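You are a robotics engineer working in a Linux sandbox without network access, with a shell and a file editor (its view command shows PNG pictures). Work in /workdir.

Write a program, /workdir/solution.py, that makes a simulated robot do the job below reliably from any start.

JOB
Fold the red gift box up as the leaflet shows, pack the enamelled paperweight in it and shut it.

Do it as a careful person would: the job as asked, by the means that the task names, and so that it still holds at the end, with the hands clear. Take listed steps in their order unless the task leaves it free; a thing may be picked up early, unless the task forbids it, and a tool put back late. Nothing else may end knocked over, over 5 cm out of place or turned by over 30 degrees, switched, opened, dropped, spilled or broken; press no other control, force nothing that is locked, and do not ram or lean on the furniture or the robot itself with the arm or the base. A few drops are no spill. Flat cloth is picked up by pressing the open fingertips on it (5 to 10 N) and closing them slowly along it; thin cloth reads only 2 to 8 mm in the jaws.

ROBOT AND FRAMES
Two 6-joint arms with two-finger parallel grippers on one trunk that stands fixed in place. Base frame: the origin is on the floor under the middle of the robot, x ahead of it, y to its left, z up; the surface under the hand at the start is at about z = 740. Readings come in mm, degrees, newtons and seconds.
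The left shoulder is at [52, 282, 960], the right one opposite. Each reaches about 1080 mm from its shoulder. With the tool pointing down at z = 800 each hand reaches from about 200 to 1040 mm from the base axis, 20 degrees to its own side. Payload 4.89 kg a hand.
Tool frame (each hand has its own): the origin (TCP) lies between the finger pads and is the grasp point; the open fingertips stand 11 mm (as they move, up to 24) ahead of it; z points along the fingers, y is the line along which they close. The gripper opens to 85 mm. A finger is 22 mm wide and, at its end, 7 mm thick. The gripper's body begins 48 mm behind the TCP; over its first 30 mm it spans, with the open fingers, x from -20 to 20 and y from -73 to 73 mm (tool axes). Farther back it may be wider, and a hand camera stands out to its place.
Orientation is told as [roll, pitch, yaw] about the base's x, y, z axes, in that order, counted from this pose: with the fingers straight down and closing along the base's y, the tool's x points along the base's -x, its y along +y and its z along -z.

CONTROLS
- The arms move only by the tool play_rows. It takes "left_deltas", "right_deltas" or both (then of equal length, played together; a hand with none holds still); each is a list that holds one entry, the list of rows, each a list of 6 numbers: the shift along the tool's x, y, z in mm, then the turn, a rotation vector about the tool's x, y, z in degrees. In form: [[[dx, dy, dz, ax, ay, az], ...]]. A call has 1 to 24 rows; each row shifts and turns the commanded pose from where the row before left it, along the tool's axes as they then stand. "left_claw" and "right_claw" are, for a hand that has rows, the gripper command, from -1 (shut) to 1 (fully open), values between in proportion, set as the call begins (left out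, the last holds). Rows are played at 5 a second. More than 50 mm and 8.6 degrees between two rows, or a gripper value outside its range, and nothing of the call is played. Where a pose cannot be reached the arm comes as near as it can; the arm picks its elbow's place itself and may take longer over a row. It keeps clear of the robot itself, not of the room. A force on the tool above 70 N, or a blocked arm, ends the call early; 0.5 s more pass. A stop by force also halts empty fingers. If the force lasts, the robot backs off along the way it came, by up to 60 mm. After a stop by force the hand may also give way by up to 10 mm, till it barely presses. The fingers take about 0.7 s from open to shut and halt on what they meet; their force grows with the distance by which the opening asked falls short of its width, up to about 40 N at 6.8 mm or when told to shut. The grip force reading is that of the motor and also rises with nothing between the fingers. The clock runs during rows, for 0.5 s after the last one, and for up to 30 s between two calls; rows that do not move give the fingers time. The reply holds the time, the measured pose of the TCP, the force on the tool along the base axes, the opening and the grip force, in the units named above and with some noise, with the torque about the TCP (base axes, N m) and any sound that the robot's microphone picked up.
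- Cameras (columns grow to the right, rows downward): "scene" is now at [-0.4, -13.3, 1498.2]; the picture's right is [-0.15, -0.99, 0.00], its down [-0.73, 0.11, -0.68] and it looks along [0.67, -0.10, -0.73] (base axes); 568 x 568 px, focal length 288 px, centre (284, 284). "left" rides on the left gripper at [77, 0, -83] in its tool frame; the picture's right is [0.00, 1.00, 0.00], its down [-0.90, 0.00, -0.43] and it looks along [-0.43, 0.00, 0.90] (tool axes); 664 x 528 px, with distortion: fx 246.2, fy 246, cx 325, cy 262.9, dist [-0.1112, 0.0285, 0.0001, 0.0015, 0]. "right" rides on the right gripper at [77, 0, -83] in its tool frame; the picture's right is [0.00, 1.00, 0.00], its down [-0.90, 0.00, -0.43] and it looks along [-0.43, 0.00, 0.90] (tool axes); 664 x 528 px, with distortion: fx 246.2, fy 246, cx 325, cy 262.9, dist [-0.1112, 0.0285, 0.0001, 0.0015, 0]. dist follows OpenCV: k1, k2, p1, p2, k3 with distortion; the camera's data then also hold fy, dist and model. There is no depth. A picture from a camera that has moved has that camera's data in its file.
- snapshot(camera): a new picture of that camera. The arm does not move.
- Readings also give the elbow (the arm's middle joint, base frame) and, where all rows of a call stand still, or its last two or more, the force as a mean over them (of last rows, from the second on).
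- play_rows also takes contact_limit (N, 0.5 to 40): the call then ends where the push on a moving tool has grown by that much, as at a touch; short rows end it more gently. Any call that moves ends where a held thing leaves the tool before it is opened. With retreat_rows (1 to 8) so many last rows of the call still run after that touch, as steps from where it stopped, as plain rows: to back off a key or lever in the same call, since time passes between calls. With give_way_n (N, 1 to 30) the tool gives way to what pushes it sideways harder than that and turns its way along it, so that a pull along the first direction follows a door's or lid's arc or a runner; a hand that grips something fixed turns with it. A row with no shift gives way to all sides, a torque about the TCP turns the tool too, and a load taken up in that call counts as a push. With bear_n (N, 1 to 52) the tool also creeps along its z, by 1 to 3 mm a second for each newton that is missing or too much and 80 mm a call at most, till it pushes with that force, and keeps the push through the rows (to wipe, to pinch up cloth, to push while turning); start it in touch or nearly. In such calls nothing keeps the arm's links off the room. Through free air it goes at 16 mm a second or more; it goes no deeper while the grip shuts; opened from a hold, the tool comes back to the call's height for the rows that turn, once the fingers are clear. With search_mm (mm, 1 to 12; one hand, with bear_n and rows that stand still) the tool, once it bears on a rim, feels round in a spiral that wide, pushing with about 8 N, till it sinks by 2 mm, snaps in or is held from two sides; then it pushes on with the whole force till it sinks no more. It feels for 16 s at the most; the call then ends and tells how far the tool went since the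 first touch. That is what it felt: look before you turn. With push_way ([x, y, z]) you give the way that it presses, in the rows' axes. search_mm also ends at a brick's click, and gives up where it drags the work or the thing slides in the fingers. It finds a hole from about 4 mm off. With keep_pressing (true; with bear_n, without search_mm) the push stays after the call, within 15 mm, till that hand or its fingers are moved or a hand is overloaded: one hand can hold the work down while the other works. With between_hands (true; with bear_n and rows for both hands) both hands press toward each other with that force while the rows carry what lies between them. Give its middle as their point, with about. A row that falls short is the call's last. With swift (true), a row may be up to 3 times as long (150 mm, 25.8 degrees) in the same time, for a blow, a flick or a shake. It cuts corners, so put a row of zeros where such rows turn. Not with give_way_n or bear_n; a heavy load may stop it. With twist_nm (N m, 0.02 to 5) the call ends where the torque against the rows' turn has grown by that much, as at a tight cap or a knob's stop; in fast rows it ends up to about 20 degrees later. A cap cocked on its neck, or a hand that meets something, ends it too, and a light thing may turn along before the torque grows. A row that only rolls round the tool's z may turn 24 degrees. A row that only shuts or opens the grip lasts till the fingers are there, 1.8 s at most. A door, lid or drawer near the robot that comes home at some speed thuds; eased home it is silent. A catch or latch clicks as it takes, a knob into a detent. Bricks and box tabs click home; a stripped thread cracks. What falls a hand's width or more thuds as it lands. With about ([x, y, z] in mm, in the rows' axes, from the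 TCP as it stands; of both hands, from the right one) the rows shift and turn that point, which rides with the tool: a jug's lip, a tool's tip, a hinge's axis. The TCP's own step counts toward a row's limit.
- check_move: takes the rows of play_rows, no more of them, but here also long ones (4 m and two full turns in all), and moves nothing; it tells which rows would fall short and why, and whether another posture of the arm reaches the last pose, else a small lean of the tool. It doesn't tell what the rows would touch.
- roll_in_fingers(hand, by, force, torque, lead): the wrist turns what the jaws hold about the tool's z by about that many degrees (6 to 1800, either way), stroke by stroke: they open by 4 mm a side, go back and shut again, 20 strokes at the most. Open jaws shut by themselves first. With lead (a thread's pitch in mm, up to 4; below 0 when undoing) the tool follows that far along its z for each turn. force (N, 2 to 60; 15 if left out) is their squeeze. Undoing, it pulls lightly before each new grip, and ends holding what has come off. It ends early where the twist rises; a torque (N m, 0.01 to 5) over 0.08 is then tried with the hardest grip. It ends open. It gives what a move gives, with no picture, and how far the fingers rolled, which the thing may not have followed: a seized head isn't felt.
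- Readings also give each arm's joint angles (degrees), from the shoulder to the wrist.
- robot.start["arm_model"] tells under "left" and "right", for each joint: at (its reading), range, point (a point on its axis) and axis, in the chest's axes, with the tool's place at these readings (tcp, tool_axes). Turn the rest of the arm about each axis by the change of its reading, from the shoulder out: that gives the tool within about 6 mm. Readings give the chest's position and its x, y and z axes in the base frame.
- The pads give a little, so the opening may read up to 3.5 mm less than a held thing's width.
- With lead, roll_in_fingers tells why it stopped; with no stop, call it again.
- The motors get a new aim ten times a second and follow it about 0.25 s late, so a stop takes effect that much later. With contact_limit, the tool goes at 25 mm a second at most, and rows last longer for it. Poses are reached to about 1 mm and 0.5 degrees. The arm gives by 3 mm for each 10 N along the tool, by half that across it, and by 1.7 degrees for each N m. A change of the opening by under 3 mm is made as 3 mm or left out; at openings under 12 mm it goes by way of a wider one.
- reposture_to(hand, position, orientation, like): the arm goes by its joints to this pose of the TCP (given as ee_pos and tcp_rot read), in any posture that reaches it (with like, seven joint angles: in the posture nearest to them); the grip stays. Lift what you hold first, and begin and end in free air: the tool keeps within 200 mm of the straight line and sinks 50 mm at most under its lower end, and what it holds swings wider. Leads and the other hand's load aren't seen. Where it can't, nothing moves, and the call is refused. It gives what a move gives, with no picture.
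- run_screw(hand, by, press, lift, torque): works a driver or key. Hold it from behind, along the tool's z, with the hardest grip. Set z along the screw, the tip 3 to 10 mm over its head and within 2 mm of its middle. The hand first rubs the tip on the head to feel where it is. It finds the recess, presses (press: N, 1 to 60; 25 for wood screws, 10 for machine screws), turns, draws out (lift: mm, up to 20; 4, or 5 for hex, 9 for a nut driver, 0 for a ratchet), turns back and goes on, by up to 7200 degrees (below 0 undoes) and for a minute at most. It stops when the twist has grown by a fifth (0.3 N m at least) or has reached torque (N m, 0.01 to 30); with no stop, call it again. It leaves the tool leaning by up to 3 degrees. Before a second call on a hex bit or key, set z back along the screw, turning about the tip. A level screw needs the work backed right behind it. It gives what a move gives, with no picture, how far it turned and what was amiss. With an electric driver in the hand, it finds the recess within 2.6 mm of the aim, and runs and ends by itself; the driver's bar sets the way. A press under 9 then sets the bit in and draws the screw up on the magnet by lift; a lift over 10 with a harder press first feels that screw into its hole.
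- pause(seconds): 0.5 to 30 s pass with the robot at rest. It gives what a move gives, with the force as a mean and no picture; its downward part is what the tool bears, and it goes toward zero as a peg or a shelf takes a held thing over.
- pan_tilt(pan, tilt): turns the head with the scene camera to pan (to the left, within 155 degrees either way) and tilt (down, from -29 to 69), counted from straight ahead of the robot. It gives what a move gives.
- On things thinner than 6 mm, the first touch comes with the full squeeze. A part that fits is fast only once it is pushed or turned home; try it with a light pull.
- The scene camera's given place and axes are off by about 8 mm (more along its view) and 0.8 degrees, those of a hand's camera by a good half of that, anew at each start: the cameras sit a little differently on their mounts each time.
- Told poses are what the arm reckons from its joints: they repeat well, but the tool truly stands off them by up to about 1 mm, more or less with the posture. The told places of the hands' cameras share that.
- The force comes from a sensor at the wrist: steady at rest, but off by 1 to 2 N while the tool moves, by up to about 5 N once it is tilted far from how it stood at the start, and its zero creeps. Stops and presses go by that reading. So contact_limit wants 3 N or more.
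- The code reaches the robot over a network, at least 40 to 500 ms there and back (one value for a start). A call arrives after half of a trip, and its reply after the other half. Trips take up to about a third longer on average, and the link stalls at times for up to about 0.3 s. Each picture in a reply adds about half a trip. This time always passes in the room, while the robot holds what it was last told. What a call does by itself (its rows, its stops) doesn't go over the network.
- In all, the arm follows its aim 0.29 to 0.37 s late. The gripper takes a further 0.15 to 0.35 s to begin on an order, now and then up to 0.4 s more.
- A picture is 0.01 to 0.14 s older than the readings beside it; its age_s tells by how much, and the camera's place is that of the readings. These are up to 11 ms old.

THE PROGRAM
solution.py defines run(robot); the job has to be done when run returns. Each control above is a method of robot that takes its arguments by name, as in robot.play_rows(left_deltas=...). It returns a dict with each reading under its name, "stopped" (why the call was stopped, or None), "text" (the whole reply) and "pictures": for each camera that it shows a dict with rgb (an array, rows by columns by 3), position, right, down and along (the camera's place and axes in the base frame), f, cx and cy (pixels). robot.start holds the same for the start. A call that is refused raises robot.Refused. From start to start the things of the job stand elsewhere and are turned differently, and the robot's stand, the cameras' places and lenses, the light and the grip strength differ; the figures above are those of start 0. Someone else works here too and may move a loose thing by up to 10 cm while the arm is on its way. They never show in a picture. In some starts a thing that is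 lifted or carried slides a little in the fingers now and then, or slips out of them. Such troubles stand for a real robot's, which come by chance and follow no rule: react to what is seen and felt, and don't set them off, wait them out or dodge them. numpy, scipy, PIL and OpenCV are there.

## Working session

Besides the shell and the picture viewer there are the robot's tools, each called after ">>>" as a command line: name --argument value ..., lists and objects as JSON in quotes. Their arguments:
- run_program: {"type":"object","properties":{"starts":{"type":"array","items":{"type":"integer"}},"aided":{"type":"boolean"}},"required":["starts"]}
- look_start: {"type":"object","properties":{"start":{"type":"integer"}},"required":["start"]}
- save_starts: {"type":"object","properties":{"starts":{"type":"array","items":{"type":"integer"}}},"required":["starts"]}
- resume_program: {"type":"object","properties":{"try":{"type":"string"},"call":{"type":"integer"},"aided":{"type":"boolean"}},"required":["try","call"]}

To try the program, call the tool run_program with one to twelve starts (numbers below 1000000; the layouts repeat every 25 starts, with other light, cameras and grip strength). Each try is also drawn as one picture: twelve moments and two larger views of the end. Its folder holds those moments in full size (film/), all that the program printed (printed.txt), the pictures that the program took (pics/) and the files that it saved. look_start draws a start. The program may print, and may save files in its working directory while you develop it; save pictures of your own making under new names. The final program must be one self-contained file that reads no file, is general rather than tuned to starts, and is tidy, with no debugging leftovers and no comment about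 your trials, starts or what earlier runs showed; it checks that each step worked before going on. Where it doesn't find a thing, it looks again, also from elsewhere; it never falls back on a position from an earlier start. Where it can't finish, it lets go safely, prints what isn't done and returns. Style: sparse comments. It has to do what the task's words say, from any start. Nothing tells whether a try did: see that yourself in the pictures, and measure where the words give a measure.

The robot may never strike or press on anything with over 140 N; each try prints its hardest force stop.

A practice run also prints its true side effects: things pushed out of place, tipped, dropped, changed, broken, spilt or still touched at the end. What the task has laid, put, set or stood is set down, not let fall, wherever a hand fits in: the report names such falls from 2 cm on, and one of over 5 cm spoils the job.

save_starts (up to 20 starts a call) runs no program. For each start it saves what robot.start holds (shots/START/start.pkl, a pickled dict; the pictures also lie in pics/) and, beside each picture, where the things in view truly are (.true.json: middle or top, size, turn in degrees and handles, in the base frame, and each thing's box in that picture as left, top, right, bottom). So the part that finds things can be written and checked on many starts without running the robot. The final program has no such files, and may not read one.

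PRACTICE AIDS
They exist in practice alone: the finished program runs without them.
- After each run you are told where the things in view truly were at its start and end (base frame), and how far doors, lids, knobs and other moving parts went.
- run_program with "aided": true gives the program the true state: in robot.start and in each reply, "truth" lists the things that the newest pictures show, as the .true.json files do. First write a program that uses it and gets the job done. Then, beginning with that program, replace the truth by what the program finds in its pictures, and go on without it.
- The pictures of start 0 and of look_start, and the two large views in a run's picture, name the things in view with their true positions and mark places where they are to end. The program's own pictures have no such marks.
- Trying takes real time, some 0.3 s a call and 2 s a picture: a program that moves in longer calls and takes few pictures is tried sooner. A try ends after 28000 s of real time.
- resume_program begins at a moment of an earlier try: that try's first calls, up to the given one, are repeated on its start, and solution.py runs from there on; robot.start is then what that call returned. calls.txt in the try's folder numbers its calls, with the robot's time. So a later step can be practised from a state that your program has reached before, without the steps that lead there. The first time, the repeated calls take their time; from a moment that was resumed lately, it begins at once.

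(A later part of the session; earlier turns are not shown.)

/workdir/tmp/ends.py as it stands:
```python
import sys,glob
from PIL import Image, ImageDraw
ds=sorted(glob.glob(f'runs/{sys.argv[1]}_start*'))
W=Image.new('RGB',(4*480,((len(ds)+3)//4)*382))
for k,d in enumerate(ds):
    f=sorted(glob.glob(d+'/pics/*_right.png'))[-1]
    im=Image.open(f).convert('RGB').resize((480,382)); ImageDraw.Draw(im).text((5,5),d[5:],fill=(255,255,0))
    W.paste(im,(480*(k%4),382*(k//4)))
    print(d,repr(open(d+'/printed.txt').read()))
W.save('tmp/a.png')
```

>>> run_program --starts '[99,100,101,102,103,104,105,106,107,108,109,110]'

```text
start 99: the program ran to its end; ended at 829 s after 449 calls; force stops 0; side effects: none; picture: runs/090_start99/film.png
truly, at the start (base frame, mm): red gift box middle [767.0, 109.0, 741.0], turned -118.0 degrees; enamelled paperweight middle [823.0, -263.0, 751.0], turned 164.0 degrees; red gift box inside top [769.0, 108.0, 743.0], turned -118.0 degrees; red gift box inner wall middle [655.0, 169.0, 741.0], turned to -0.0 degrees (shut 90.0, open 0.0); red gift box wall top middle [676.0, 158.0, 741.0], turned to -0.0 degrees (shut 90.0, open 0.0); red gift box front wall middle [698.0, 146.0, 741.0], turned to -0.0 degrees (shut 90.0, open 0.0); red gift box left front ear middle [749.0, 247.0, 741.0], turned to -0.0 degrees (shut 90.0, open 0.0); red gift box right front ear middle [643.0, 47.0, 741.0], turned to -0.0 degrees (shut 90.0, open 0.0); red gift box left side middle [820.0, 209.0, 741.0], turned to 0.0 degrees (shut 90.0, open 0.0); red gift box right side middle [714.0, 9.0, 741.0], turned to 0.0 degrees (shut 90.0, open 0.0); red gift box right back ear middle [783.0, -27.0, 741.0], turned to 0.0 degrees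 (shut 90.0, open 0.0); red gift box back wall middle [836.0, 72.0, 741.0], turned to -0.0 degrees (shut 90.0, open 0.0); red gift box left back ear middle [889.0, 172.0, 741.0], turned to 0.0 degrees (shut 90.0, open 0.0)
truly, at the end (base frame, mm): red gift box middle [693.0, 39.0, 741.0], turned -2.0 degrees; enamelled paperweight middle [693.0, 38.0, 754.0], turned 179.0 degrees; red gift box inside top [693.0, 41.0, 743.0], turned -2.0 degrees; red gift box left back ear middle [627.0, 94.0, 763.0], turned to 89.3 degrees (shut 90.0, open 0.0)
truly, parts that move: red gift box inner wall turns from 90 (shut) to 0 (open) degrees: -0 at the start, -0.8 to 109.2 on the way, 95.8 at the end; red gift box wall top turns from 90 (shut) to 0 (open) degrees: -0 at the start, -0.6 to 98.5 on the way, 83.2 at the end; red gift box front wall turns from 90 (shut) to 0 (open) degrees: -0 at the start, -0.4 to 90.7 on the way, 89.3 at the end; red gift box left front ear turns from 90 (shut) to 0 (open) degrees: -0 at the start, -26.3 to 159.3 on the way, 89.5 at the end; red gift box right front ear turns from 90 (shut) to 0 (open) degrees: -0 at the start, -27.9 to 155.5 on the way, 89.5 at the end; red gift box left side turns from 90 (shut) to 0 (open) degrees: 0 at the start, -0.3 to 145.4 on the way, 89.6 at the end; red gift box right side turns from 90 (shut) to 0 (open) degrees: 0 at the start, 0 to 146.3 on the way, 89.5 at the end; red gift box right back ear turns from 90 (shut) to 0 (open) degrees: 0 at the start, -27.9 to 156.2 on the way, 89.3 at the end

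start 100: the program ran to its end; ended at 816 s after 453 calls; force stops 0; side effects: none; picture: runs/090_start100/film.png
truly, at the start (base frame, mm): red gift box middle [761.0, 145.0, 741.0], turned -38.0 degrees; enamelled paperweight middle [756.0, -298.0, 751.0], turned 126.0 degrees; red gift box inside top [762.0, 146.0, 743.0], turned -38.0 degrees; red gift box left side middle [671.0, 214.0, 741.0], turned to 0.0 degrees (shut 90.0, open 0.0); red gift box left back ear middle [719.0, 275.0, 741.0], turned to 0.0 degrees (shut 90.0, open 0.0); red gift box left front ear middle [622.0, 151.0, 741.0], turned to -0.0 degrees (shut 90.0, open 0.0); red gift box left lid wing middle [773.0, 329.0, 741.0], turned to 0.0 degrees (shut 90.0, open 0.0); red gift box back wall middle [808.0, 207.0, 741.0], turned to -0.0 degrees (shut 90.0, open 0.0); red gift box front wall middle [713.0, 83.0, 741.0], turned to -0.0 degrees (shut 90.0, open 0.0); red gift box wall top middle [698.0, 63.0, 741.0], turned to -0.0 degrees (shut 90.0, open 0.0); red gift box lid middle [853.0, 265.0, 741.0], turned to -0.0 degrees (shut 90.0, open 0.0); red gift box inner wall middle [683.0, 44.0, 741.0], turned to -0.0 degrees (shut 90.0, open 0.0); red gift box lid flap middle [895.0, 319.0, 741.0], turned to 0.0 degrees (shut 90.0, open 0.0); red gift box right front ear middle [801.0, 12.0, 741.0], turned to -0.0 degrees (shut 90.0, open 0.0); red gift box right side middle [850.0, 76.0, 741.0], turned to 0.0 degrees (shut 90.0, open 0.0); red gift box right back ear middle [897.0, 137.0, 741.0], turned to 0.0 degrees (shut 90.0, open 0.0)
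truly, at the end (base frame, mm): red gift box middle [676.0, 62.0, 741.0], turned 1.0 degrees; enamelled paperweight middle [677.0, 62.0, 754.0], turned -179.0 degrees; red gift box inside top [676.0, 64.0, 743.0], turned 1.0 degrees; red gift box left back ear middle [608.0, 115.0, 763.0], turned to 89.3 degrees (shut 90.0, open 0.0); red gift box left lid wing middle [590.0, 66.0, 769.0], turned to 92.4 degrees (shut 90.0, open 0.0)
truly, parts that move: red gift box left side turns from 90 (shut) to 0 (open) degrees: 0 at the start, 0 to 149.2 on the way, 89.7 at the end; red gift box left back ear turns from 90 (shut) to 0 (open) degrees: 0 at the start, -39.5 to 156.2 on the way, 89.3 at the end; red gift box left front ear turns from 90 (shut) to 0 (open) degrees: -0 at the start, -39.6 to 156.6 on the way, 89.5 at the end; red gift box left lid wing turns from 90 (shut) to 0 (open) degrees: 0 at the start, -1 to 159.7 on the way, 92.4 at the end; red gift box back wall turns from 90 (shut) to 0 (open) degrees: -0 at the start, -0.1 to 90.7 on the way, 87 at the end; red gift box front wall turns from 90 (shut) to 0 (open) degrees: -0 at the start, -0.6 to 90.7 on the way, 89.4 at the end; red gift box wall top turns from 90 (shut) to 0 (open) degrees: -0 at the start, -0.5 to 98.5 on the way, 82 at the end; red gift box lid turns from 90 (shut) to 0 (open) degrees: -0 at the start, -5.3 to 92.4 on the way, 92.4 at the end

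start 101: the program ran to its end; ended at 912 s after 470 calls; force stops 0; side effects: none; picture: runs/090_start101/film.png
truly, at the start (base frame, mm): red gift box middle [696.0, 65.0, 741.0], turned 149.0 degrees; enamelled paperweight middle [751.0, -250.0, 751.0], turned -161.0 degrees; red gift box inside top [695.0, 64.0, 743.0], turned 149.0 degrees; red gift box right front ear middle [641.0, 192.0, 741.0], turned to -0.0 degrees (shut 90.0, open 0.0); red gift box right side middle [599.0, 124.0, 741.0], turned to 0.0 degrees (shut 90.0, open 0.0); red gift box lid flap middle [582.0, -123.0, 741.0], turned to 0.0 degrees (shut 90.0, open 0.0); red gift box right back ear middle [559.0, 57.0, 741.0], turned to 0.0 degrees (shut 90.0, open 0.0); red gift box front wall middle [736.0, 132.0, 741.0], turned to -0.0 degrees (shut 90.0, open 0.0); red gift box wall top middle [749.0, 154.0, 741.0], turned to -0.0 degrees (shut 90.0, open 0.0); red gift box inner wall middle [762.0, 174.0, 741.0], turned to -0.0 degrees (shut 90.0, open 0.0); red gift box left lid wing middle [704.0, -119.0, 741.0], turned to 0.0 degrees (shut 90.0, open 0.0); red gift box back wall middle [655.0, -2.0, 741.0], turned to -0.0 degrees (shut 90.0, open 0.0); red gift box lid middle [618.0, -64.0, 741.0], turned to -0.0 degrees (shut 90.0, open 0.0); red gift box right lid wing middle [529.0, -13.0, 741.0], turned to 0.0 degrees (shut 90.0, open 0.0); red gift box left front ear middle [834.0, 76.0, 741.0], turned to -0.0 degrees (shut 90.0, open 0.0); red gift box left side middle [793.0, 7.0, 741.0], turned to 0.0 degrees (shut 90.0, open 0.0)
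truly, at the end (base frame, mm): red gift box middle [688.0, 49.0, 741.0], turned -4.0 degrees; enamelled paperweight middle [688.0, 51.0, 754.0], turned 176.0 degrees; red gift box inside top [688.0, 50.0, 743.0], turned -4.0 degrees; red gift box left back ear middle [624.0, 106.0, 763.0], turned to 89.3 degrees (shut 90.0, open 0.0)
truly, parts that move: red gift box right front ear turns from 90 (shut) to 0 (open) degrees: -0 at the start, -27.9 to 158.2 on the way, 89.5 at the end; red gift box right side turns from 90 (shut) to 0 (open) degrees: 0 at the start, 0 to 146.5 on the way, 89 at the end; red gift box lid flap turns from 90 (shut) to 0 (open) degrees: 0 at the start, -9.6 to 113.4 on the way, 86.9 at the end; red gift box right back ear turns from 90 (shut) to 0 (open) degrees: 0 at the start, -27.9 to 155.8 on the way, 89.4 at the end; red gift box front wall turns from 90 (shut) to 0 (open) degrees: -0 at the start, -0.6 to 90.7 on the way, 89.3 at the end; red gift box wall top turns from 90 (shut) to 0 (open) degrees: -0 at the start, -0.6 to 98.3 on the way, 84.2 at the end; red gift box inner wall turns from 90 (shut) to 0 (open) degrees: -0 at the start, -0.8 to 109 on the way, 94.8 at the end; red gift box left lid wing turns from 90 (shut) to 0 (open) degrees: 0 at the start, -0.9 to 160.6 on the way, 93.4 at the end
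pack: stopped in row 10 (right hand): the held thing left the tool; the commanded pose is now the measured one

start 102: the program ran to its end; ended at 806 s after 445 calls; force stops 0; side effects: none; picture: runs/090_start102/film.png
truly, at the start (base frame, mm): red gift box middle [793.0, 82.0, 741.0], turned -27.0 degrees; enamelled paperweight middle [833.0, -206.0, 751.0], turned 18.0 degrees; red gift box inside top [794.0, 83.0, 743.0], turned -27.0 degrees; red gift box left lid wing middle [770.0, 265.0, 741.0], turned to 0.0 degrees (shut 90.0, open 0.0); red gift box left back ear middle [727.0, 202.0, 741.0], turned to 0.0 degrees (shut 90.0, open 0.0); red gift box left side middle [692.0, 132.0, 741.0], turned to 0.0 degrees (shut 90.0, open 0.0); red gift box lid middle [861.0, 217.0, 741.0], turned to -0.0 degrees (shut 90.0, open 0.0); red gift box back wall middle [828.0, 152.0, 741.0], turned to -0.0 degrees (shut 90.0, open 0.0); red gift box left front ear middle [656.0, 60.0, 741.0], turned to -0.0 degrees (shut 90.0, open 0.0); red gift box lid flap middle [891.0, 278.0, 741.0], turned to 0.0 degrees (shut 90.0, open 0.0); red gift box inner wall middle [736.0, -33.0, 741.0], turned to -0.0 degrees (shut 90.0, open 0.0); red gift box front wall middle [758.0, 12.0, 741.0], turned to -0.0 degrees (shut 90.0, open 0.0); red gift box wall top middle [747.0, -11.0, 741.0], turned to -0.0 degrees (shut 90.0, open 0.0); red gift box right lid wing middle [953.0, 173.0, 741.0], turned to 0.0 degrees (shut 90.0, open 0.0); red gift box right back ear middle [929.0, 100.0, 741.0], turned to 0.0 degrees (shut 90.0, open 0.0); red gift box right side middle [894.0, 31.0, 741.0], turned to 0.0 degrees (shut 90.0, open 0.0)
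truly, at the end (base frame, mm): red gift box middle [698.0, 62.0, 741.0], turned -6.0 degrees; enamelled paperweight middle [699.0, 63.0, 754.0], turned -5.0 degrees; red gift box inside top [698.0, 63.0, 743.0], turned -6.0 degrees; red gift box left back ear middle [637.0, 122.0, 763.0], turned to 89.3 degrees (shut 90.0, open 0.0); red gift box left lid wing middle [613.0, 75.0, 770.0], turned to 93.1 degrees (shut 90.0, open 0.0)
truly, parts that move: red gift box left lid wing turns from 90 (shut) to 0 (open) degrees: 0 at the start, 0 to 161 on the way, 93.1 at the end; red gift box left back ear turns from 90 (shut) to 0 (open) degrees: 0 at the start, -29.1 to 157.3 on the way, 89.3 at the end; red gift box left side turns from 90 (shut) to 0 (open) degrees: 0 at the start, 0 to 146.8 on the way, 89.9 at the end; red gift box lid turns from 90 (shut) to 0 (open) degrees: -0 at the start, -1.4 to 91.4 on the way, 91.4 at the end; red gift box back wall turns from 90 (shut) to 0 (open) degrees: -0 at the start, -0.1 to 91.3 on the way, 86.9 at the end; red gift box left front ear turns from 90 (shut) to 0 (open) degrees: -0 at the start, -29.2 to 156.1 on the way, 89.5 at the end; red gift box lid flap turns from 90 (shut) to 0 (open) degrees: 0 at the start, -5.4 to 102 on the way, 87.8 at the end; red gift box inner wall turns from 90 (shut) to 0 (open) degrees: -0 at the start, -0.7 to 108.5 on the way, 97.4 at the end

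start 103: the program ran to its end; ended at 796 s after 451 calls; force stops 0; side effects: none; picture: runs/090_start103/film.png
truly, at the start (base frame, mm): red gift box middle [755.0, -95.0, 741.0], turned 10.0 degrees; enamelled paperweight middle [799.0, -370.0, 751.0], turned -147.0 degrees; red gift box inside top [754.0, -93.0, 743.0], turned 10.0 degrees; red gift box left lid wing middle [628.0, 39.0, 741.0], turned to 0.0 degrees (shut 90.0, open 0.0); red gift box lid flap middle [717.0, 122.0, 741.0], turned to 0.0 degrees (shut 90.0, open 0.0); red gift box lid middle [729.0, 54.0, 741.0], turned to -0.0 degrees (shut 90.0, open 0.0); red gift box left back ear middle [630.0, -37.0, 741.0], turned to 0.0 degrees (shut 90.0, open 0.0); red gift box back wall middle [741.0, -18.0, 741.0], turned to -0.0 degrees (shut 90.0, open 0.0); red gift box right lid wing middle [830.0, 74.0, 741.0], turned to 0.0 degrees (shut 90.0, open 0.0); red gift box left side middle [643.0, -114.0, 741.0], turned to 0.0 degrees (shut 90.0, open 0.0); red gift box right back ear middle [853.0, 1.0, 741.0], turned to 0.0 degrees (shut 90.0, open 0.0); red gift box left front ear middle [657.0, -193.0, 741.0], turned to -0.0 degrees (shut 90.0, open 0.0); red gift box right side middle [866.0, -75.0, 741.0], turned to 0.0 degrees (shut 90.0, open 0.0); red gift box front wall middle [768.0, -172.0, 741.0], turned to -0.0 degrees (shut 90.0, open 0.0); red gift box wall top middle [772.0, -196.0, 741.0], turned to -0.0 degrees (shut 90.0, open 0.0); red gift box inner wall middle [776.0, -220.0, 741.0], turned to -0.0 degrees (shut 90.0, open 0.0)
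truly, at the end (base frame, mm): red gift box middle [681.0, -29.0, 741.0], turned -1.0 degrees; enamelled paperweight middle [680.0, -28.0, 754.0], turned -180.0 degrees; red gift box inside top [681.0, -27.0, 743.0], turned -1.0 degrees; red gift box left front ear middle [616.0, -81.0, 763.0], turned to 89.5 degrees (shut 90.0, open 0.0)
truly, parts that move: red gift box left lid wing turns from 90 (shut) to 0 (open) degrees: 0 at the start, 0 to 166.4 on the way, 95.5 at the end; red gift box lid flap turns from 90 (shut) to 0 (open) degrees: 0 at the start, -4.2 to 102.3 on the way, 87.2 at the end; red gift box lid turns from 90 (shut) to 0 (open) degrees: -0 at the start, -0 to 92.1 on the way, 92.1 at the end; red gift box left back ear turns from 90 (shut) to 0 (open) degrees: 0 at the start, -34.6 to 157.2 on the way, 89.3 at the end; red gift box back wall turns from 90 (shut) to 0 (open) degrees: -0 at the start, -0.1 to 91.3 on the way, 87 at the end; red gift box right lid wing turns from 90 (shut) to 0 (open) degrees: 0 at the start, -0.4 to 163.3 on the way, 92.9 at the end; red gift box left side turns from 90 (shut) to 0 (open) degrees: 0 at the start, 0 to 148 on the way, 90.1 at the end; red gift box right back ear turns from 90 (shut) to 0 (open) degrees: 0 at the start, -23.7 to 158.5 on the way, 89.4 at the end

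start 104: the program ran to its end; ended at 796 s after 439 calls; force stops 0; side effects: none; picture: runs/090_start104/film.png
truly, at the start (base frame, mm): red gift box middle [720.0, 63.0, 741.0], turned -113.0 degrees; enamelled paperweight middle [793.0, -244.0, 751.0], turned -22.0 degrees; red gift box inside top [722.0, 63.0, 743.0], turned -113.0 degrees; red gift box left front ear middle [690.0, 199.0, 741.0], turned to -0.0 degrees (shut 90.0, open 0.0); red gift box left side middle [764.0, 168.0, 741.0], turned to 0.0 degrees (shut 90.0, open 0.0); red gift box front wall middle [648.0, 94.0, 741.0], turned to -0.0 degrees (shut 90.0, open 0.0); red gift box wall top middle [625.0, 103.0, 741.0], turned to -0.0 degrees (shut 90.0, open 0.0); red gift box inner wall middle [603.0, 113.0, 741.0], turned to 0.0 degrees (shut 90.0, open 0.0); red gift box left back ear middle [835.0, 137.0, 741.0], turned to 0.0 degrees (shut 90.0, open 0.0); red gift box back wall middle [792.0, 33.0, 741.0], turned to -0.0 degrees (shut 90.0, open 0.0); red gift box left lid wing middle [902.0, 98.0, 741.0], turned to 0.0 degrees (shut 90.0, open 0.0); red gift box right side middle [676.0, -41.0, 741.0], turned to 0.0 degrees (shut 90.0, open 0.0); red gift box right front ear middle [602.0, -10.0, 741.0], turned to -0.0 degrees (shut 90.0, open 0.0); red gift box right back ear middle [748.0, -71.0, 741.0], turned to 0.0 degrees (shut 90.0, open 0.0); red gift box lid middle [860.0, 5.0, 741.0], turned to -0.0 degrees (shut 90.0, open 0.0); red gift box right lid wing middle [822.0, -91.0, 741.0], turned to 0.0 degrees (shut 90.0, open 0.0)
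truly, at the end (base frame, mm): red gift box middle [693.0, 32.0, 741.0], turned -4.0 degrees; enamelled paperweight middle [694.0, 31.0, 754.0], turned -4.0 degrees; red gift box inside top [694.0, 34.0, 743.0], turned -4.0 degrees
truly, parts that move: red gift box left front ear turns from 90 (shut) to 0 (open) degrees: -0 at the start, -31.2 to 160.2 on the way, 89.5 at the end; red gift box left side turns from 90 (shut) to 0 (open) degrees: 0 at the start, 0 to 147.3 on the way, 90.1 at the end; red gift box front wall turns from 90 (shut) to 0 (open) degrees: -0 at the start, -0.1 to 90.6 on the way, 89.3 at the end; red gift box wall top turns from 90 (shut) to 0 (open) degrees: -0 at the start, -0.6 to 98.3 on the way, 83.6 at the end; red gift box inner wall turns from 90 (shut) to 0 (open) degrees: 0 at the start, -0.8 to 108 on the way, 95.4 at the end; red gift box left back ear turns from 90 (shut) to 0 (open) degrees: 0 at the start, -31.1 to 157.2 on the way, 89.3 at the end; red gift box back wall turns from 90 (shut) to 0 (open) degrees: -0 at the start, -0.1 to 90.6 on the way, 87.1 at the end; red gift box left lid wing turns from 90 (shut) to 0 (open) degrees: 0 at the start, -0.5 to 164.1 on the way, 95.1 at the end

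start 105: the program ran to its end; ended at 821 s after 449 calls; force stops 0; side effects: none; picture: runs/090_start105/film.png
truly, at the start (base frame, mm): red gift box middle [743.0, 22.0, 741.0], turned -176.0 degrees; enamelled paperweight middle [786.0, -326.0, 751.0], turned 62.0 degrees; red gift box inside top [743.0, 21.0, 743.0], turned -176.0 degrees; red gift box right front ear middle [625.0, 95.0, 741.0], turned to -0.0 degrees (shut 90.0, open 0.0); red gift box right lid wing middle [651.0, -138.0, 741.0], turned to 0.0 degrees (shut 90.0, open 0.0); red gift box lid flap middle [758.0, -197.0, 741.0], turned to 0.0 degrees (shut 90.0, open 0.0); red gift box right side middle [630.0, 15.0, 741.0], turned to 0.0 degrees (shut 90.0, open 0.0); red gift box wall top middle [736.0, 125.0, 741.0], turned to -0.0 degrees (shut 90.0, open 0.0); red gift box lid middle [753.0, -129.0, 741.0], turned to -0.0 degrees (shut 90.0, open 0.0); red gift box inner wall middle [735.0, 150.0, 741.0], turned to -0.0 degrees (shut 90.0, open 0.0); red gift box front wall middle [738.0, 100.0, 741.0], turned to -0.0 degrees (shut 90.0, open 0.0); red gift box right back ear middle [636.0, -63.0, 741.0], turned to 0.0 degrees (shut 90.0, open 0.0); red gift box back wall middle [748.0, -56.0, 741.0], turned to -0.0 degrees (shut 90.0, open 0.0); red gift box left lid wing middle [856.0, -124.0, 741.0], turned to 0.0 degrees (shut 90.0, open 0.0); red gift box left front ear middle [851.0, 110.0, 741.0], turned to -0.0 degrees (shut 90.0, open 0.0); red gift box left side middle [856.0, 30.0, 741.0], turned to 0.0 degrees (shut 90.0, open 0.0)
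truly, at the end (base frame, mm): red gift box middle [702.0, 16.0, 741.0], turned -1.0 degrees; enamelled paperweight middle [700.0, 15.0, 754.0], turned 2.0 degrees; red gift box inside top [702.0, 18.0, 743.0], turned -1.0 degrees
truly, parts that move: red gift box right front ear turns from 90 (shut) to 0 (open) degrees: -0 at the start, -27.9 to 156.8 on the way, 89.5 at the end; red gift box right lid wing turns from 90 (shut) to 0 (open) degrees: 0 at the start, -0.2 to 166.7 on the way, 96.2 at the end; red gift box lid flap turns from 90 (shut) to 0 (open) degrees: 0 at the start, -6.4 to 117.6 on the way, 86.9 at the end; red gift box right side turns from 90 (shut) to 0 (open) degrees: 0 at the start, 0 to 146.4 on the way, 89 at the end; red gift box wall top turns from 90 (shut) to 0 (open) degrees: -0 at the start, -0.6 to 98.4 on the way, 82.5 at the end; red gift box lid turns from 90 (shut) to 0 (open) degrees: -0 at the start, -2.1 to 92.4 on the way, 92.4 at the end; red gift box inner wall turns from 90 (shut) to 0 (open) degrees: -0 at the start, -0.8 to 108.5 on the way, 96.5 at the end; red gift box front wall turns from 90 (shut) to 0 (open) degrees: -0 at the start, -0.1 to 90.7 on the way, 89.3 at the end

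start 106: the program ran to its end; ended at 809 s after 440 calls; force stops 0; side effects: none; picture: runs/090_start106/film.png
truly, at the start (base frame, mm): red gift box middle [777.0, 45.0, 741.0], turned 8.0 degrees; enamelled paperweight middle [778.0, -185.0, 751.0], turned 49.0 degrees; red gift box inside top [776.0, 47.0, 743.0], turned 8.0 degrees; red gift box left lid wing middle [653.0, 182.0, 741.0], turned to 0.0 degrees (shut 90.0, open 0.0); red gift box left back ear middle [654.0, 105.0, 741.0], turned to 0.0 degrees (shut 90.0, open 0.0); red gift box lid flap middle [745.0, 262.0, 741.0], turned to 0.0 degrees (shut 90.0, open 0.0); red gift box lid middle [755.0, 195.0, 741.0], turned to -0.0 degrees (shut 90.0, open 0.0); red gift box left side middle [665.0, 29.0, 741.0], turned to 0.0 degrees (shut 90.0, open 0.0); red gift box left front ear middle [676.0, -51.0, 741.0], turned to -0.0 degrees (shut 90.0, open 0.0); red gift box back wall middle [765.0, 122.0, 741.0], turned to -0.0 degrees (shut 90.0, open 0.0)
truly, at the end (base frame, mm): red gift box middle [684.0, 39.0, 741.0], turned 0.0 degrees; enamelled paperweight middle [685.0, 38.0, 754.0], turned 1.0 degrees; red gift box inside top [684.0, 40.0, 743.0], turned 0.0 degrees; red gift box left back ear middle [617.0, 92.0, 763.0], turned to 89.3 degrees (shut 90.0, open 0.0)
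truly, parts that move: red gift box left lid wing turns from 90 (shut) to 0 (open) degrees: 0 at the start, -0.4 to 165.8 on the way, 96.1 at the end; red gift box left back ear turns from 90 (shut) to 0 (open) degrees: 0 at the start, -41 to 156.9 on the way, 89.3 at the end; red gift box lid flap turns from 90 (shut) to 0 (open) degrees: 0 at the start, -4.4 to 109.5 on the way, 86.8 at the end; red gift box lid turns from 90 (shut) to 0 (open) degrees: -0 at the start, -3.3 to 92.6 on the way, 92.6 at the end; red gift box left side turns from 90 (shut) to 0 (open) degrees: 0 at the start, 0 to 149.5 on the way, 89.9 at the end; red gift box left front ear turns from 90 (shut) to 0 (open) degrees: -0 at the start, -41.1 to 156.3 on the way, 89.5 at the end; red gift box back wall turns from 90 (shut) to 0 (open) degrees: -0 at the start, -0.1 to 91.3 on the way, 87 at the end; red gift box right lid wing turns from 90 (shut) to 0 (open) degrees: 0 at the start, -0.1 to 159.2 on the way, 90.5 at the end

start 107: the program ran to its end; ended at 800 s after 459 calls; force stops 0; side effects: none; picture: runs/090_start107/film.png
truly, at the start (base frame, mm): red gift box middle [831.0, 141.0, 741.0], turned 7.0 degrees; enamelled paperweight middle [805.0, -237.0, 751.0], turned 108.0 degrees; red gift box inside top [830.0, 142.0, 743.0], turned 7.0 degrees; red gift box left lid wing middle [710.0, 281.0, 741.0], turned to 0.0 degrees (shut 90.0, open 0.0); red gift box left back ear middle [709.0, 204.0, 741.0], turned to 0.0 degrees (shut 90.0, open 0.0); red gift box left side middle [718.0, 127.0, 741.0], turned to 0.0 degrees (shut 90.0, open 0.0); red gift box lid middle [812.0, 291.0, 741.0], turned to -0.0 degrees (shut 90.0, open 0.0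); red gift box lid flap middle [804.0, 359.0, 741.0], turned to 0.0 degrees (shut 90.0, open 0.0); red gift box back wall middle [821.0, 218.0, 741.0], turned to -0.0 degrees (shut 90.0, open 0.0); red gift box left front ear middle [728.0, 47.0, 741.0], turned to -0.0 degrees (shut 90.0, open 0.0); red gift box right lid wing middle [914.0, 306.0, 741.0], turned to 0.0 degrees (shut 90.0, open 0.0); red gift box front wall middle [840.0, 63.0, 741.0], turned to -0.0 degrees (shut 90.0, open 0.0); red gift box right back ear middle [933.0, 232.0, 741.0], turned to 0.0 degrees (shut 90.0, open 0.0); red gift box wall top middle [843.0, 38.0, 741.0], turned to -0.0 degrees (shut 90.0, open 0.0)
truly, at the end (base frame, mm): red gift box middle [700.0, 55.0, 741.0], turned -5.0 degrees; enamelled paperweight middle [699.0, 55.0, 754.0], turned 175.0 degrees; red gift box inside top [700.0, 56.0, 743.0], turned -5.0 degrees; red gift box left back ear middle [638.0, 114.0, 763.0], turned to 89.3 degrees (shut 90.0, open 0.0)
truly, parts that move: red gift box left lid wing turns from 90 (shut) to 0 (open) degrees: 0 at the start, -0.7 to 162.1 on the way, 93.7 at the end; red gift box left back ear turns from 90 (shut) to 0 (open) degrees: 0 at the start, -27.9 to 156.5 on the way, 89.3 at the end; red gift box left side turns from 90 (shut) to 0 (open) degrees: 0 at the start, 0 to 146 on the way, 90 at the end; red gift box lid turns from 90 (shut) to 0 (open) degrees: -0 at the start, -2.8 to 92.7 on the way, 92.7 at the end; red gift box lid flap turns from 90 (shut) to 0 (open) degrees: 0 at the start, -1.9 to 115.4 on the way, 86.7 at the end; red gift box back wall turns from 90 (shut) to 0 (open) degrees: -0 at the start, -0.1 to 90.6 on the way, 87 at the end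; red gift box left front ear turns from 90 (shut) to 0 (open) degrees: -0 at the start, -27.9 to 158.8 on the way, 89.5 at the end; red gift box right lid wing turns from 90 (shut) to 0 (open) degrees: 0 at the start, -0.1 to 160.1 on the way, 89.6 at the end

start 108: the program ran to its end; ended at 820 s after 463 calls; force stops 0; side effects: none; picture: runs/090_start108/film.png
truly, at the start (base frame, mm): red gift box middle [830.0, 138.0, 741.0], turned -15.0 degrees; enamelled paperweight middle [792.0, -258.0, 751.0], turned 105.0 degrees; red gift box inside top [831.0, 140.0, 743.0], turned -15.0 degrees; red gift box left lid wing middle [771.0, 313.0, 741.0], turned to 0.0 degrees (shut 90.0, open 0.0); red gift box left back ear middle [741.0, 242.0, 741.0], turned to 0.0 degrees (shut 90.0, open 0.0); red gift box left side middle [721.0, 168.0, 741.0], turned to 0.0 degrees (shut 90.0, open 0.0); red gift box lid middle [869.0, 285.0, 741.0], turned to -0.0 degrees (shut 90.0, open 0.0); red gift box lid flap middle [887.0, 351.0, 741.0], turned to 0.0 degrees (shut 90.0, open 0.0); red gift box back wall middle [850.0, 214.0, 741.0], turned to -0.0 degrees (shut 90.0, open 0.0); red gift box left front ear middle [700.0, 90.0, 741.0], turned to -0.0 degrees (shut 90.0, open 0.0); red gift box right lid wing middle [969.0, 261.0, 741.0], turned to 0.0 degrees (shut 90.0, open 0.0)
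truly, at the end (base frame, mm): red gift box middle [699.0, 80.0, 741.0], turned -7.0 degrees; enamelled paperweight middle [700.0, 81.0, 754.0], turned 173.0 degrees; red gift box inside top [699.0, 82.0, 743.0], turned -7.0 degrees; red gift box left back ear middle [639.0, 141.0, 763.0], turned to 89.3 degrees (shut 90.0, open 0.0); red gift box left lid wing middle [614.0, 95.0, 770.0], turned to 92.9 degrees (shut 90.0, open 0.0); red gift box left side middle [608.0, 91.0, 763.0], turned to 89.7 degrees (shut 90.0, open 0.0)
truly, parts that move: red gift box left lid wing turns from 90 (shut) to 0 (open) degrees: 0 at the start, -0.4 to 161.8 on the way, 92.9 at the end; red gift box left back ear turns from 90 (shut) to 0 (open) degrees: 0 at the start, -27.9 to 157.6 on the way, 89.3 at the end; red gift box left side turns from 90 (shut) to 0 (open) degrees: 0 at the start, 0 to 146.2 on the way, 89.7 at the end; red gift box lid turns from 90 (shut) to 0 (open) degrees: -0 at the start, -3.6 to 92.1 on the way, 92.1 at the end; red gift box lid flap turns from 90 (shut) to 0 (open) degrees: 0 at the start, -9 to 101.9 on the way, 87.1 at the end; red gift box back wall turns from 90 (shut) to 0 (open) degrees: -0 at the start, -0.3 to 91.4 on the way, 86.9 at the end; red gift box left front ear turns from 90 (shut) to 0 (open) degrees: -0 at the start, -27.9 to 156.5 on the way, 89.5 at the end; red gift box right lid wing turns from 90 (shut) to 0 (open) degrees: 0 at the start, -0.1 to 152.2 on the way, 87.9 at the end

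start 109: the program ran to its end; ended at 811 s after 465 calls; force stops 0; side effects: none; picture: runs/090_start109/film.png
truly, at the start (base frame, mm): red gift box middle [791.0, 108.0, 741.0], turned 44.0 degrees; enamelled paperweight middle [971.0, -43.0, 751.0], turned -44.0 degrees; red gift box inside top [790.0, 109.0, 743.0], turned 44.0 degrees; red gift box lid flap middle [640.0, 267.0, 741.0], turned to 0.0 degrees (shut 90.0, open 0.0); red gift box lid middle [687.0, 217.0, 741.0], turned to -0.0 degrees (shut 90.0, open 0.0); red gift box left lid wing middle [611.0, 148.0, 741.0], turned to 0.0 degrees (shut 90.0, open 0.0); red gift box back wall middle [737.0, 164.0, 741.0], turned to -0.0 degrees (shut 90.0, open 0.0); red gift box right lid wing middle [759.0, 290.0, 741.0], turned to 0.0 degrees (shut 90.0, open 0.0); red gift box left front ear middle [765.0, -28.0, 741.0], turned to -0.0 degrees (shut 90.0, open 0.0); red gift box left back ear middle [656.0, 86.0, 741.0], turned to 0.0 degrees (shut 90.0, open 0.0); red gift box left side middle [709.0, 30.0, 741.0], turned to 0.0 degrees (shut 90.0, open 0.0); red gift box right back ear middle [819.0, 242.0, 741.0], turned to 0.0 degrees (shut 90.0, open 0.0); red gift box right side middle [873.0, 186.0, 741.0], turned to 0.0 degrees (shut 90.0, open 0.0); red gift box inner wall middle [879.0, 15.0, 741.0], turned to -0.0 degrees (shut 90.0, open 0.0); red gift box wall top middle [862.0, 33.0, 741.0], turned to -0.0 degrees (shut 90.0, open 0.0); red gift box front wall middle [845.0, 51.0, 741.0], turned to -0.0 degrees (shut 90.0, open 0.0)
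truly, at the end (base frame, mm): red gift box middle [585.0, 246.0, 741.0], turned -8.0 degrees; enamelled paperweight middle [584.0, 246.0, 754.0], turned 174.0 degrees; red gift box inside top [585.0, 247.0, 743.0], turned -8.0 degrees; red gift box left lid wing middle [500.0, 262.0, 770.0], turned to 91.2 degrees (shut 90.0, open 0.0); red gift box left back ear middle [526.0, 308.0, 763.0], turned to 89.4 degrees (shut 90.0, open 0.0); red gift box left side middle [494.0, 258.0, 763.0], turned to 88.9 degrees (shut 90.0, open 0.0); red gift box lid middle [586.0, 253.0, 786.0], turned to 91.5 degrees (shut 90.0, open 0.0); red gift box back wall middle [593.0, 303.0, 763.0], turned to 86.9 degrees (shut 90.0, open 0.0); red gift box left front ear middle [513.0, 202.0, 763.0], turned to 89.5 degrees (shut 90.0, open 0.0); red gift box wall top middle [578.0, 193.0, 785.0], turned to 81.7 degrees (shut 90.0, open 0.0); red gift box lid flap middle [579.0, 201.0, 770.0], turned to 87.7 degrees (shut 90.0, open 0.0); red gift box inner wall middle [578.0, 196.0, 764.0], turned to 97.2 degrees (shut 90.0, open 0.0); red gift box front wall middle [577.0, 189.0, 763.0], turned to 89.4 degrees (shut 90.0, open 0.0); red gift box right back ear middle [659.0, 289.0, 763.0], turned to 89.3 degrees (shut 90.0, open 0.0); red gift box right lid wing middle [671.0, 238.0, 770.0], turned to 92.3 degrees (shut 90.0, open 0.0); red gift box right side middle [676.0, 233.0, 763.0], turned to 89.7 degrees (shut 90.0, open 0.0)
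truly, parts that move: red gift box lid flap turns from 90 (shut) to 0 (open) degrees: 0 at the start, -3.1 to 116.5 on the way, 87.7 at the end; red gift box lid turns from 90 (shut) to 0 (open) degrees: -0 at the start, -1.1 to 91.5 on the way, 91.5 at the end; red gift box left lid wing turns from 90 (shut) to 0 (open) degrees: 0 at the start, -0.1 to 158.3 on the way, 91.2 at the end; red gift box back wall turns from 90 (shut) to 0 (open) degrees: -0 at the start, -0.1 to 91.2 on the way, 86.9 at the end; red gift box right lid wing turns from 90 (shut) to 0 (open) degrees: 0 at the start, 0 to 159.6 on the way, 92.3 at the end; red gift box left front ear turns from 90 (shut) to 0 (open) degrees: -0 at the start, -27.9 to 157.1 on the way, 89.5 at the end; red gift box left back ear turns from 90 (shut) to 0 (open) degrees: 0 at the start, -27.9 to 156.9 on the way, 89.4 at the end; red gift box left side turns from 90 (shut) to 0 (open) degrees: 0 at the start, 0 to 146.5 on the way, 88.9 at the end

start 110: the program ran to its end; ended at 903 s after 453 calls; force stops 0; side effects: none; picture: runs/090_start110/film.png
truly, at the start (base frame, mm): red gift box middle [796.0, 24.0, 741.0], turned -21.0 degrees; enamelled paperweight middle [780.0, -273.0, 751.0], turned 131.0 degrees; red gift box inside top [797.0, 25.0, 743.0], turned -21.0 degrees; red gift box left back ear middle [719.0, 137.0, 741.0], turned to 0.0 degrees (shut 90.0, open 0.0); red gift box left lid wing middle [757.0, 204.0, 741.0], turned to 0.0 degrees (shut 90.0, open 0.0); red gift box left side middle [691.0, 65.0, 741.0], turned to 0.0 degrees (shut 90.0, open 0.0); red gift box inner wall middle [750.0, -95.0, 741.0], turned to -0.0 degrees (shut 90.0,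 open 0.0); red gift box wall top middle [759.0, -73.0, 741.0], turned to -0.0 degrees (shut 90.0, open 0.0); red gift box left front ear middle [662.0, -10.0, 741.0], turned to -0.0 degrees (shut 90.0, open 0.0); red gift box back wall middle [825.0, 96.0, 741.0], turned to -0.0 degrees (shut 90.0, open 0.0); red gift box right front ear middle [872.0, -92.0, 741.0], turned to -0.0 degrees (shut 90.0, open 0.0); red gift box lid middle [851.0, 164.0, 741.0], turned to -0.0 degrees (shut 90.0, open 0.0); red gift box front wall middle [768.0, -49.0, 741.0], turned to -0.0 degrees (shut 90.0, open 0.0); red gift box lid flap middle [876.0, 228.0, 741.0], turned to 0.0 degrees (shut 90.0, open 0.0); red gift box right side middle [902.0, -18.0, 741.0], turned to 0.0 degrees (shut 90.0, open 0.0); red gift box right lid wing middle [948.0, 130.0, 741.0], turned to 0.0 degrees (shut 90.0, open 0.0)
truly, at the end (base frame, mm): red gift box middle [682.0, 27.0, 741.0], turned -1.0 degrees; enamelled paperweight middle [682.0, 27.0, 754.0], turned 179.0 degrees; red gift box inside top [682.0, 28.0, 743.0], turned -1.0 degrees; red gift box left back ear middle [616.0, 82.0, 763.0], turned to 89.3 degrees (shut 90.0, open 0.0)
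truly, parts that move: red gift box left back ear turns from 90 (shut) to 0 (open) degrees: 0 at the start, -33.5 to 158.3 on the way, 89.3 at the end; red gift box left lid wing turns from 90 (shut) to 0 (open) degrees: 0 at the start, 0 to 162.3 on the way, 94.7 at the end; red gift box left side turns from 90 (shut) to 0 (open) degrees: 0 at the start, 0 to 147.8 on the way, 89.7 at the end; red gift box inner wall turns from 90 (shut) to 0 (open) degrees: -0 at the start, -1 to 109.1 on the way, 96.4 at the end; red gift box wall top turns from 90 (shut) to 0 (open) degrees: -0 at the start, -0.6 to 98.5 on the way, 82.6 at the end; red gift box left front ear turns from 90 (shut) to 0 (open) degrees: -0 at the start, -33.5 to 154.5 on the way, 89.5 at the end; red gift box back wall turns from 90 (shut) to 0 (open) degrees: -0 at the start, -0.1 to 90.7 on the way, 87 at the end; red gift box right front ear turns from 90 (shut) to 0 (open) degrees: -0 at the start, -23.8 to 156.9 on the way, 89.5 at the end
```

```bash
cd /workdir && python3 tmp/ends.py 090
```

```text
runs/090_start100 ''
runs/090_start101 'pack: stopped in row 10 (right hand): the held thing left the tool; the commanded pose is now the measured one\n'
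runs/090_start102 ''
runs/090_start103 ''
runs/090_start104 ''
runs/090_start105 ''
runs/090_start106 ''
runs/090_start107 ''
runs/090_start108 ''
runs/090_start109 ''
runs/090_start110 ''
runs/090_start99 ''
```

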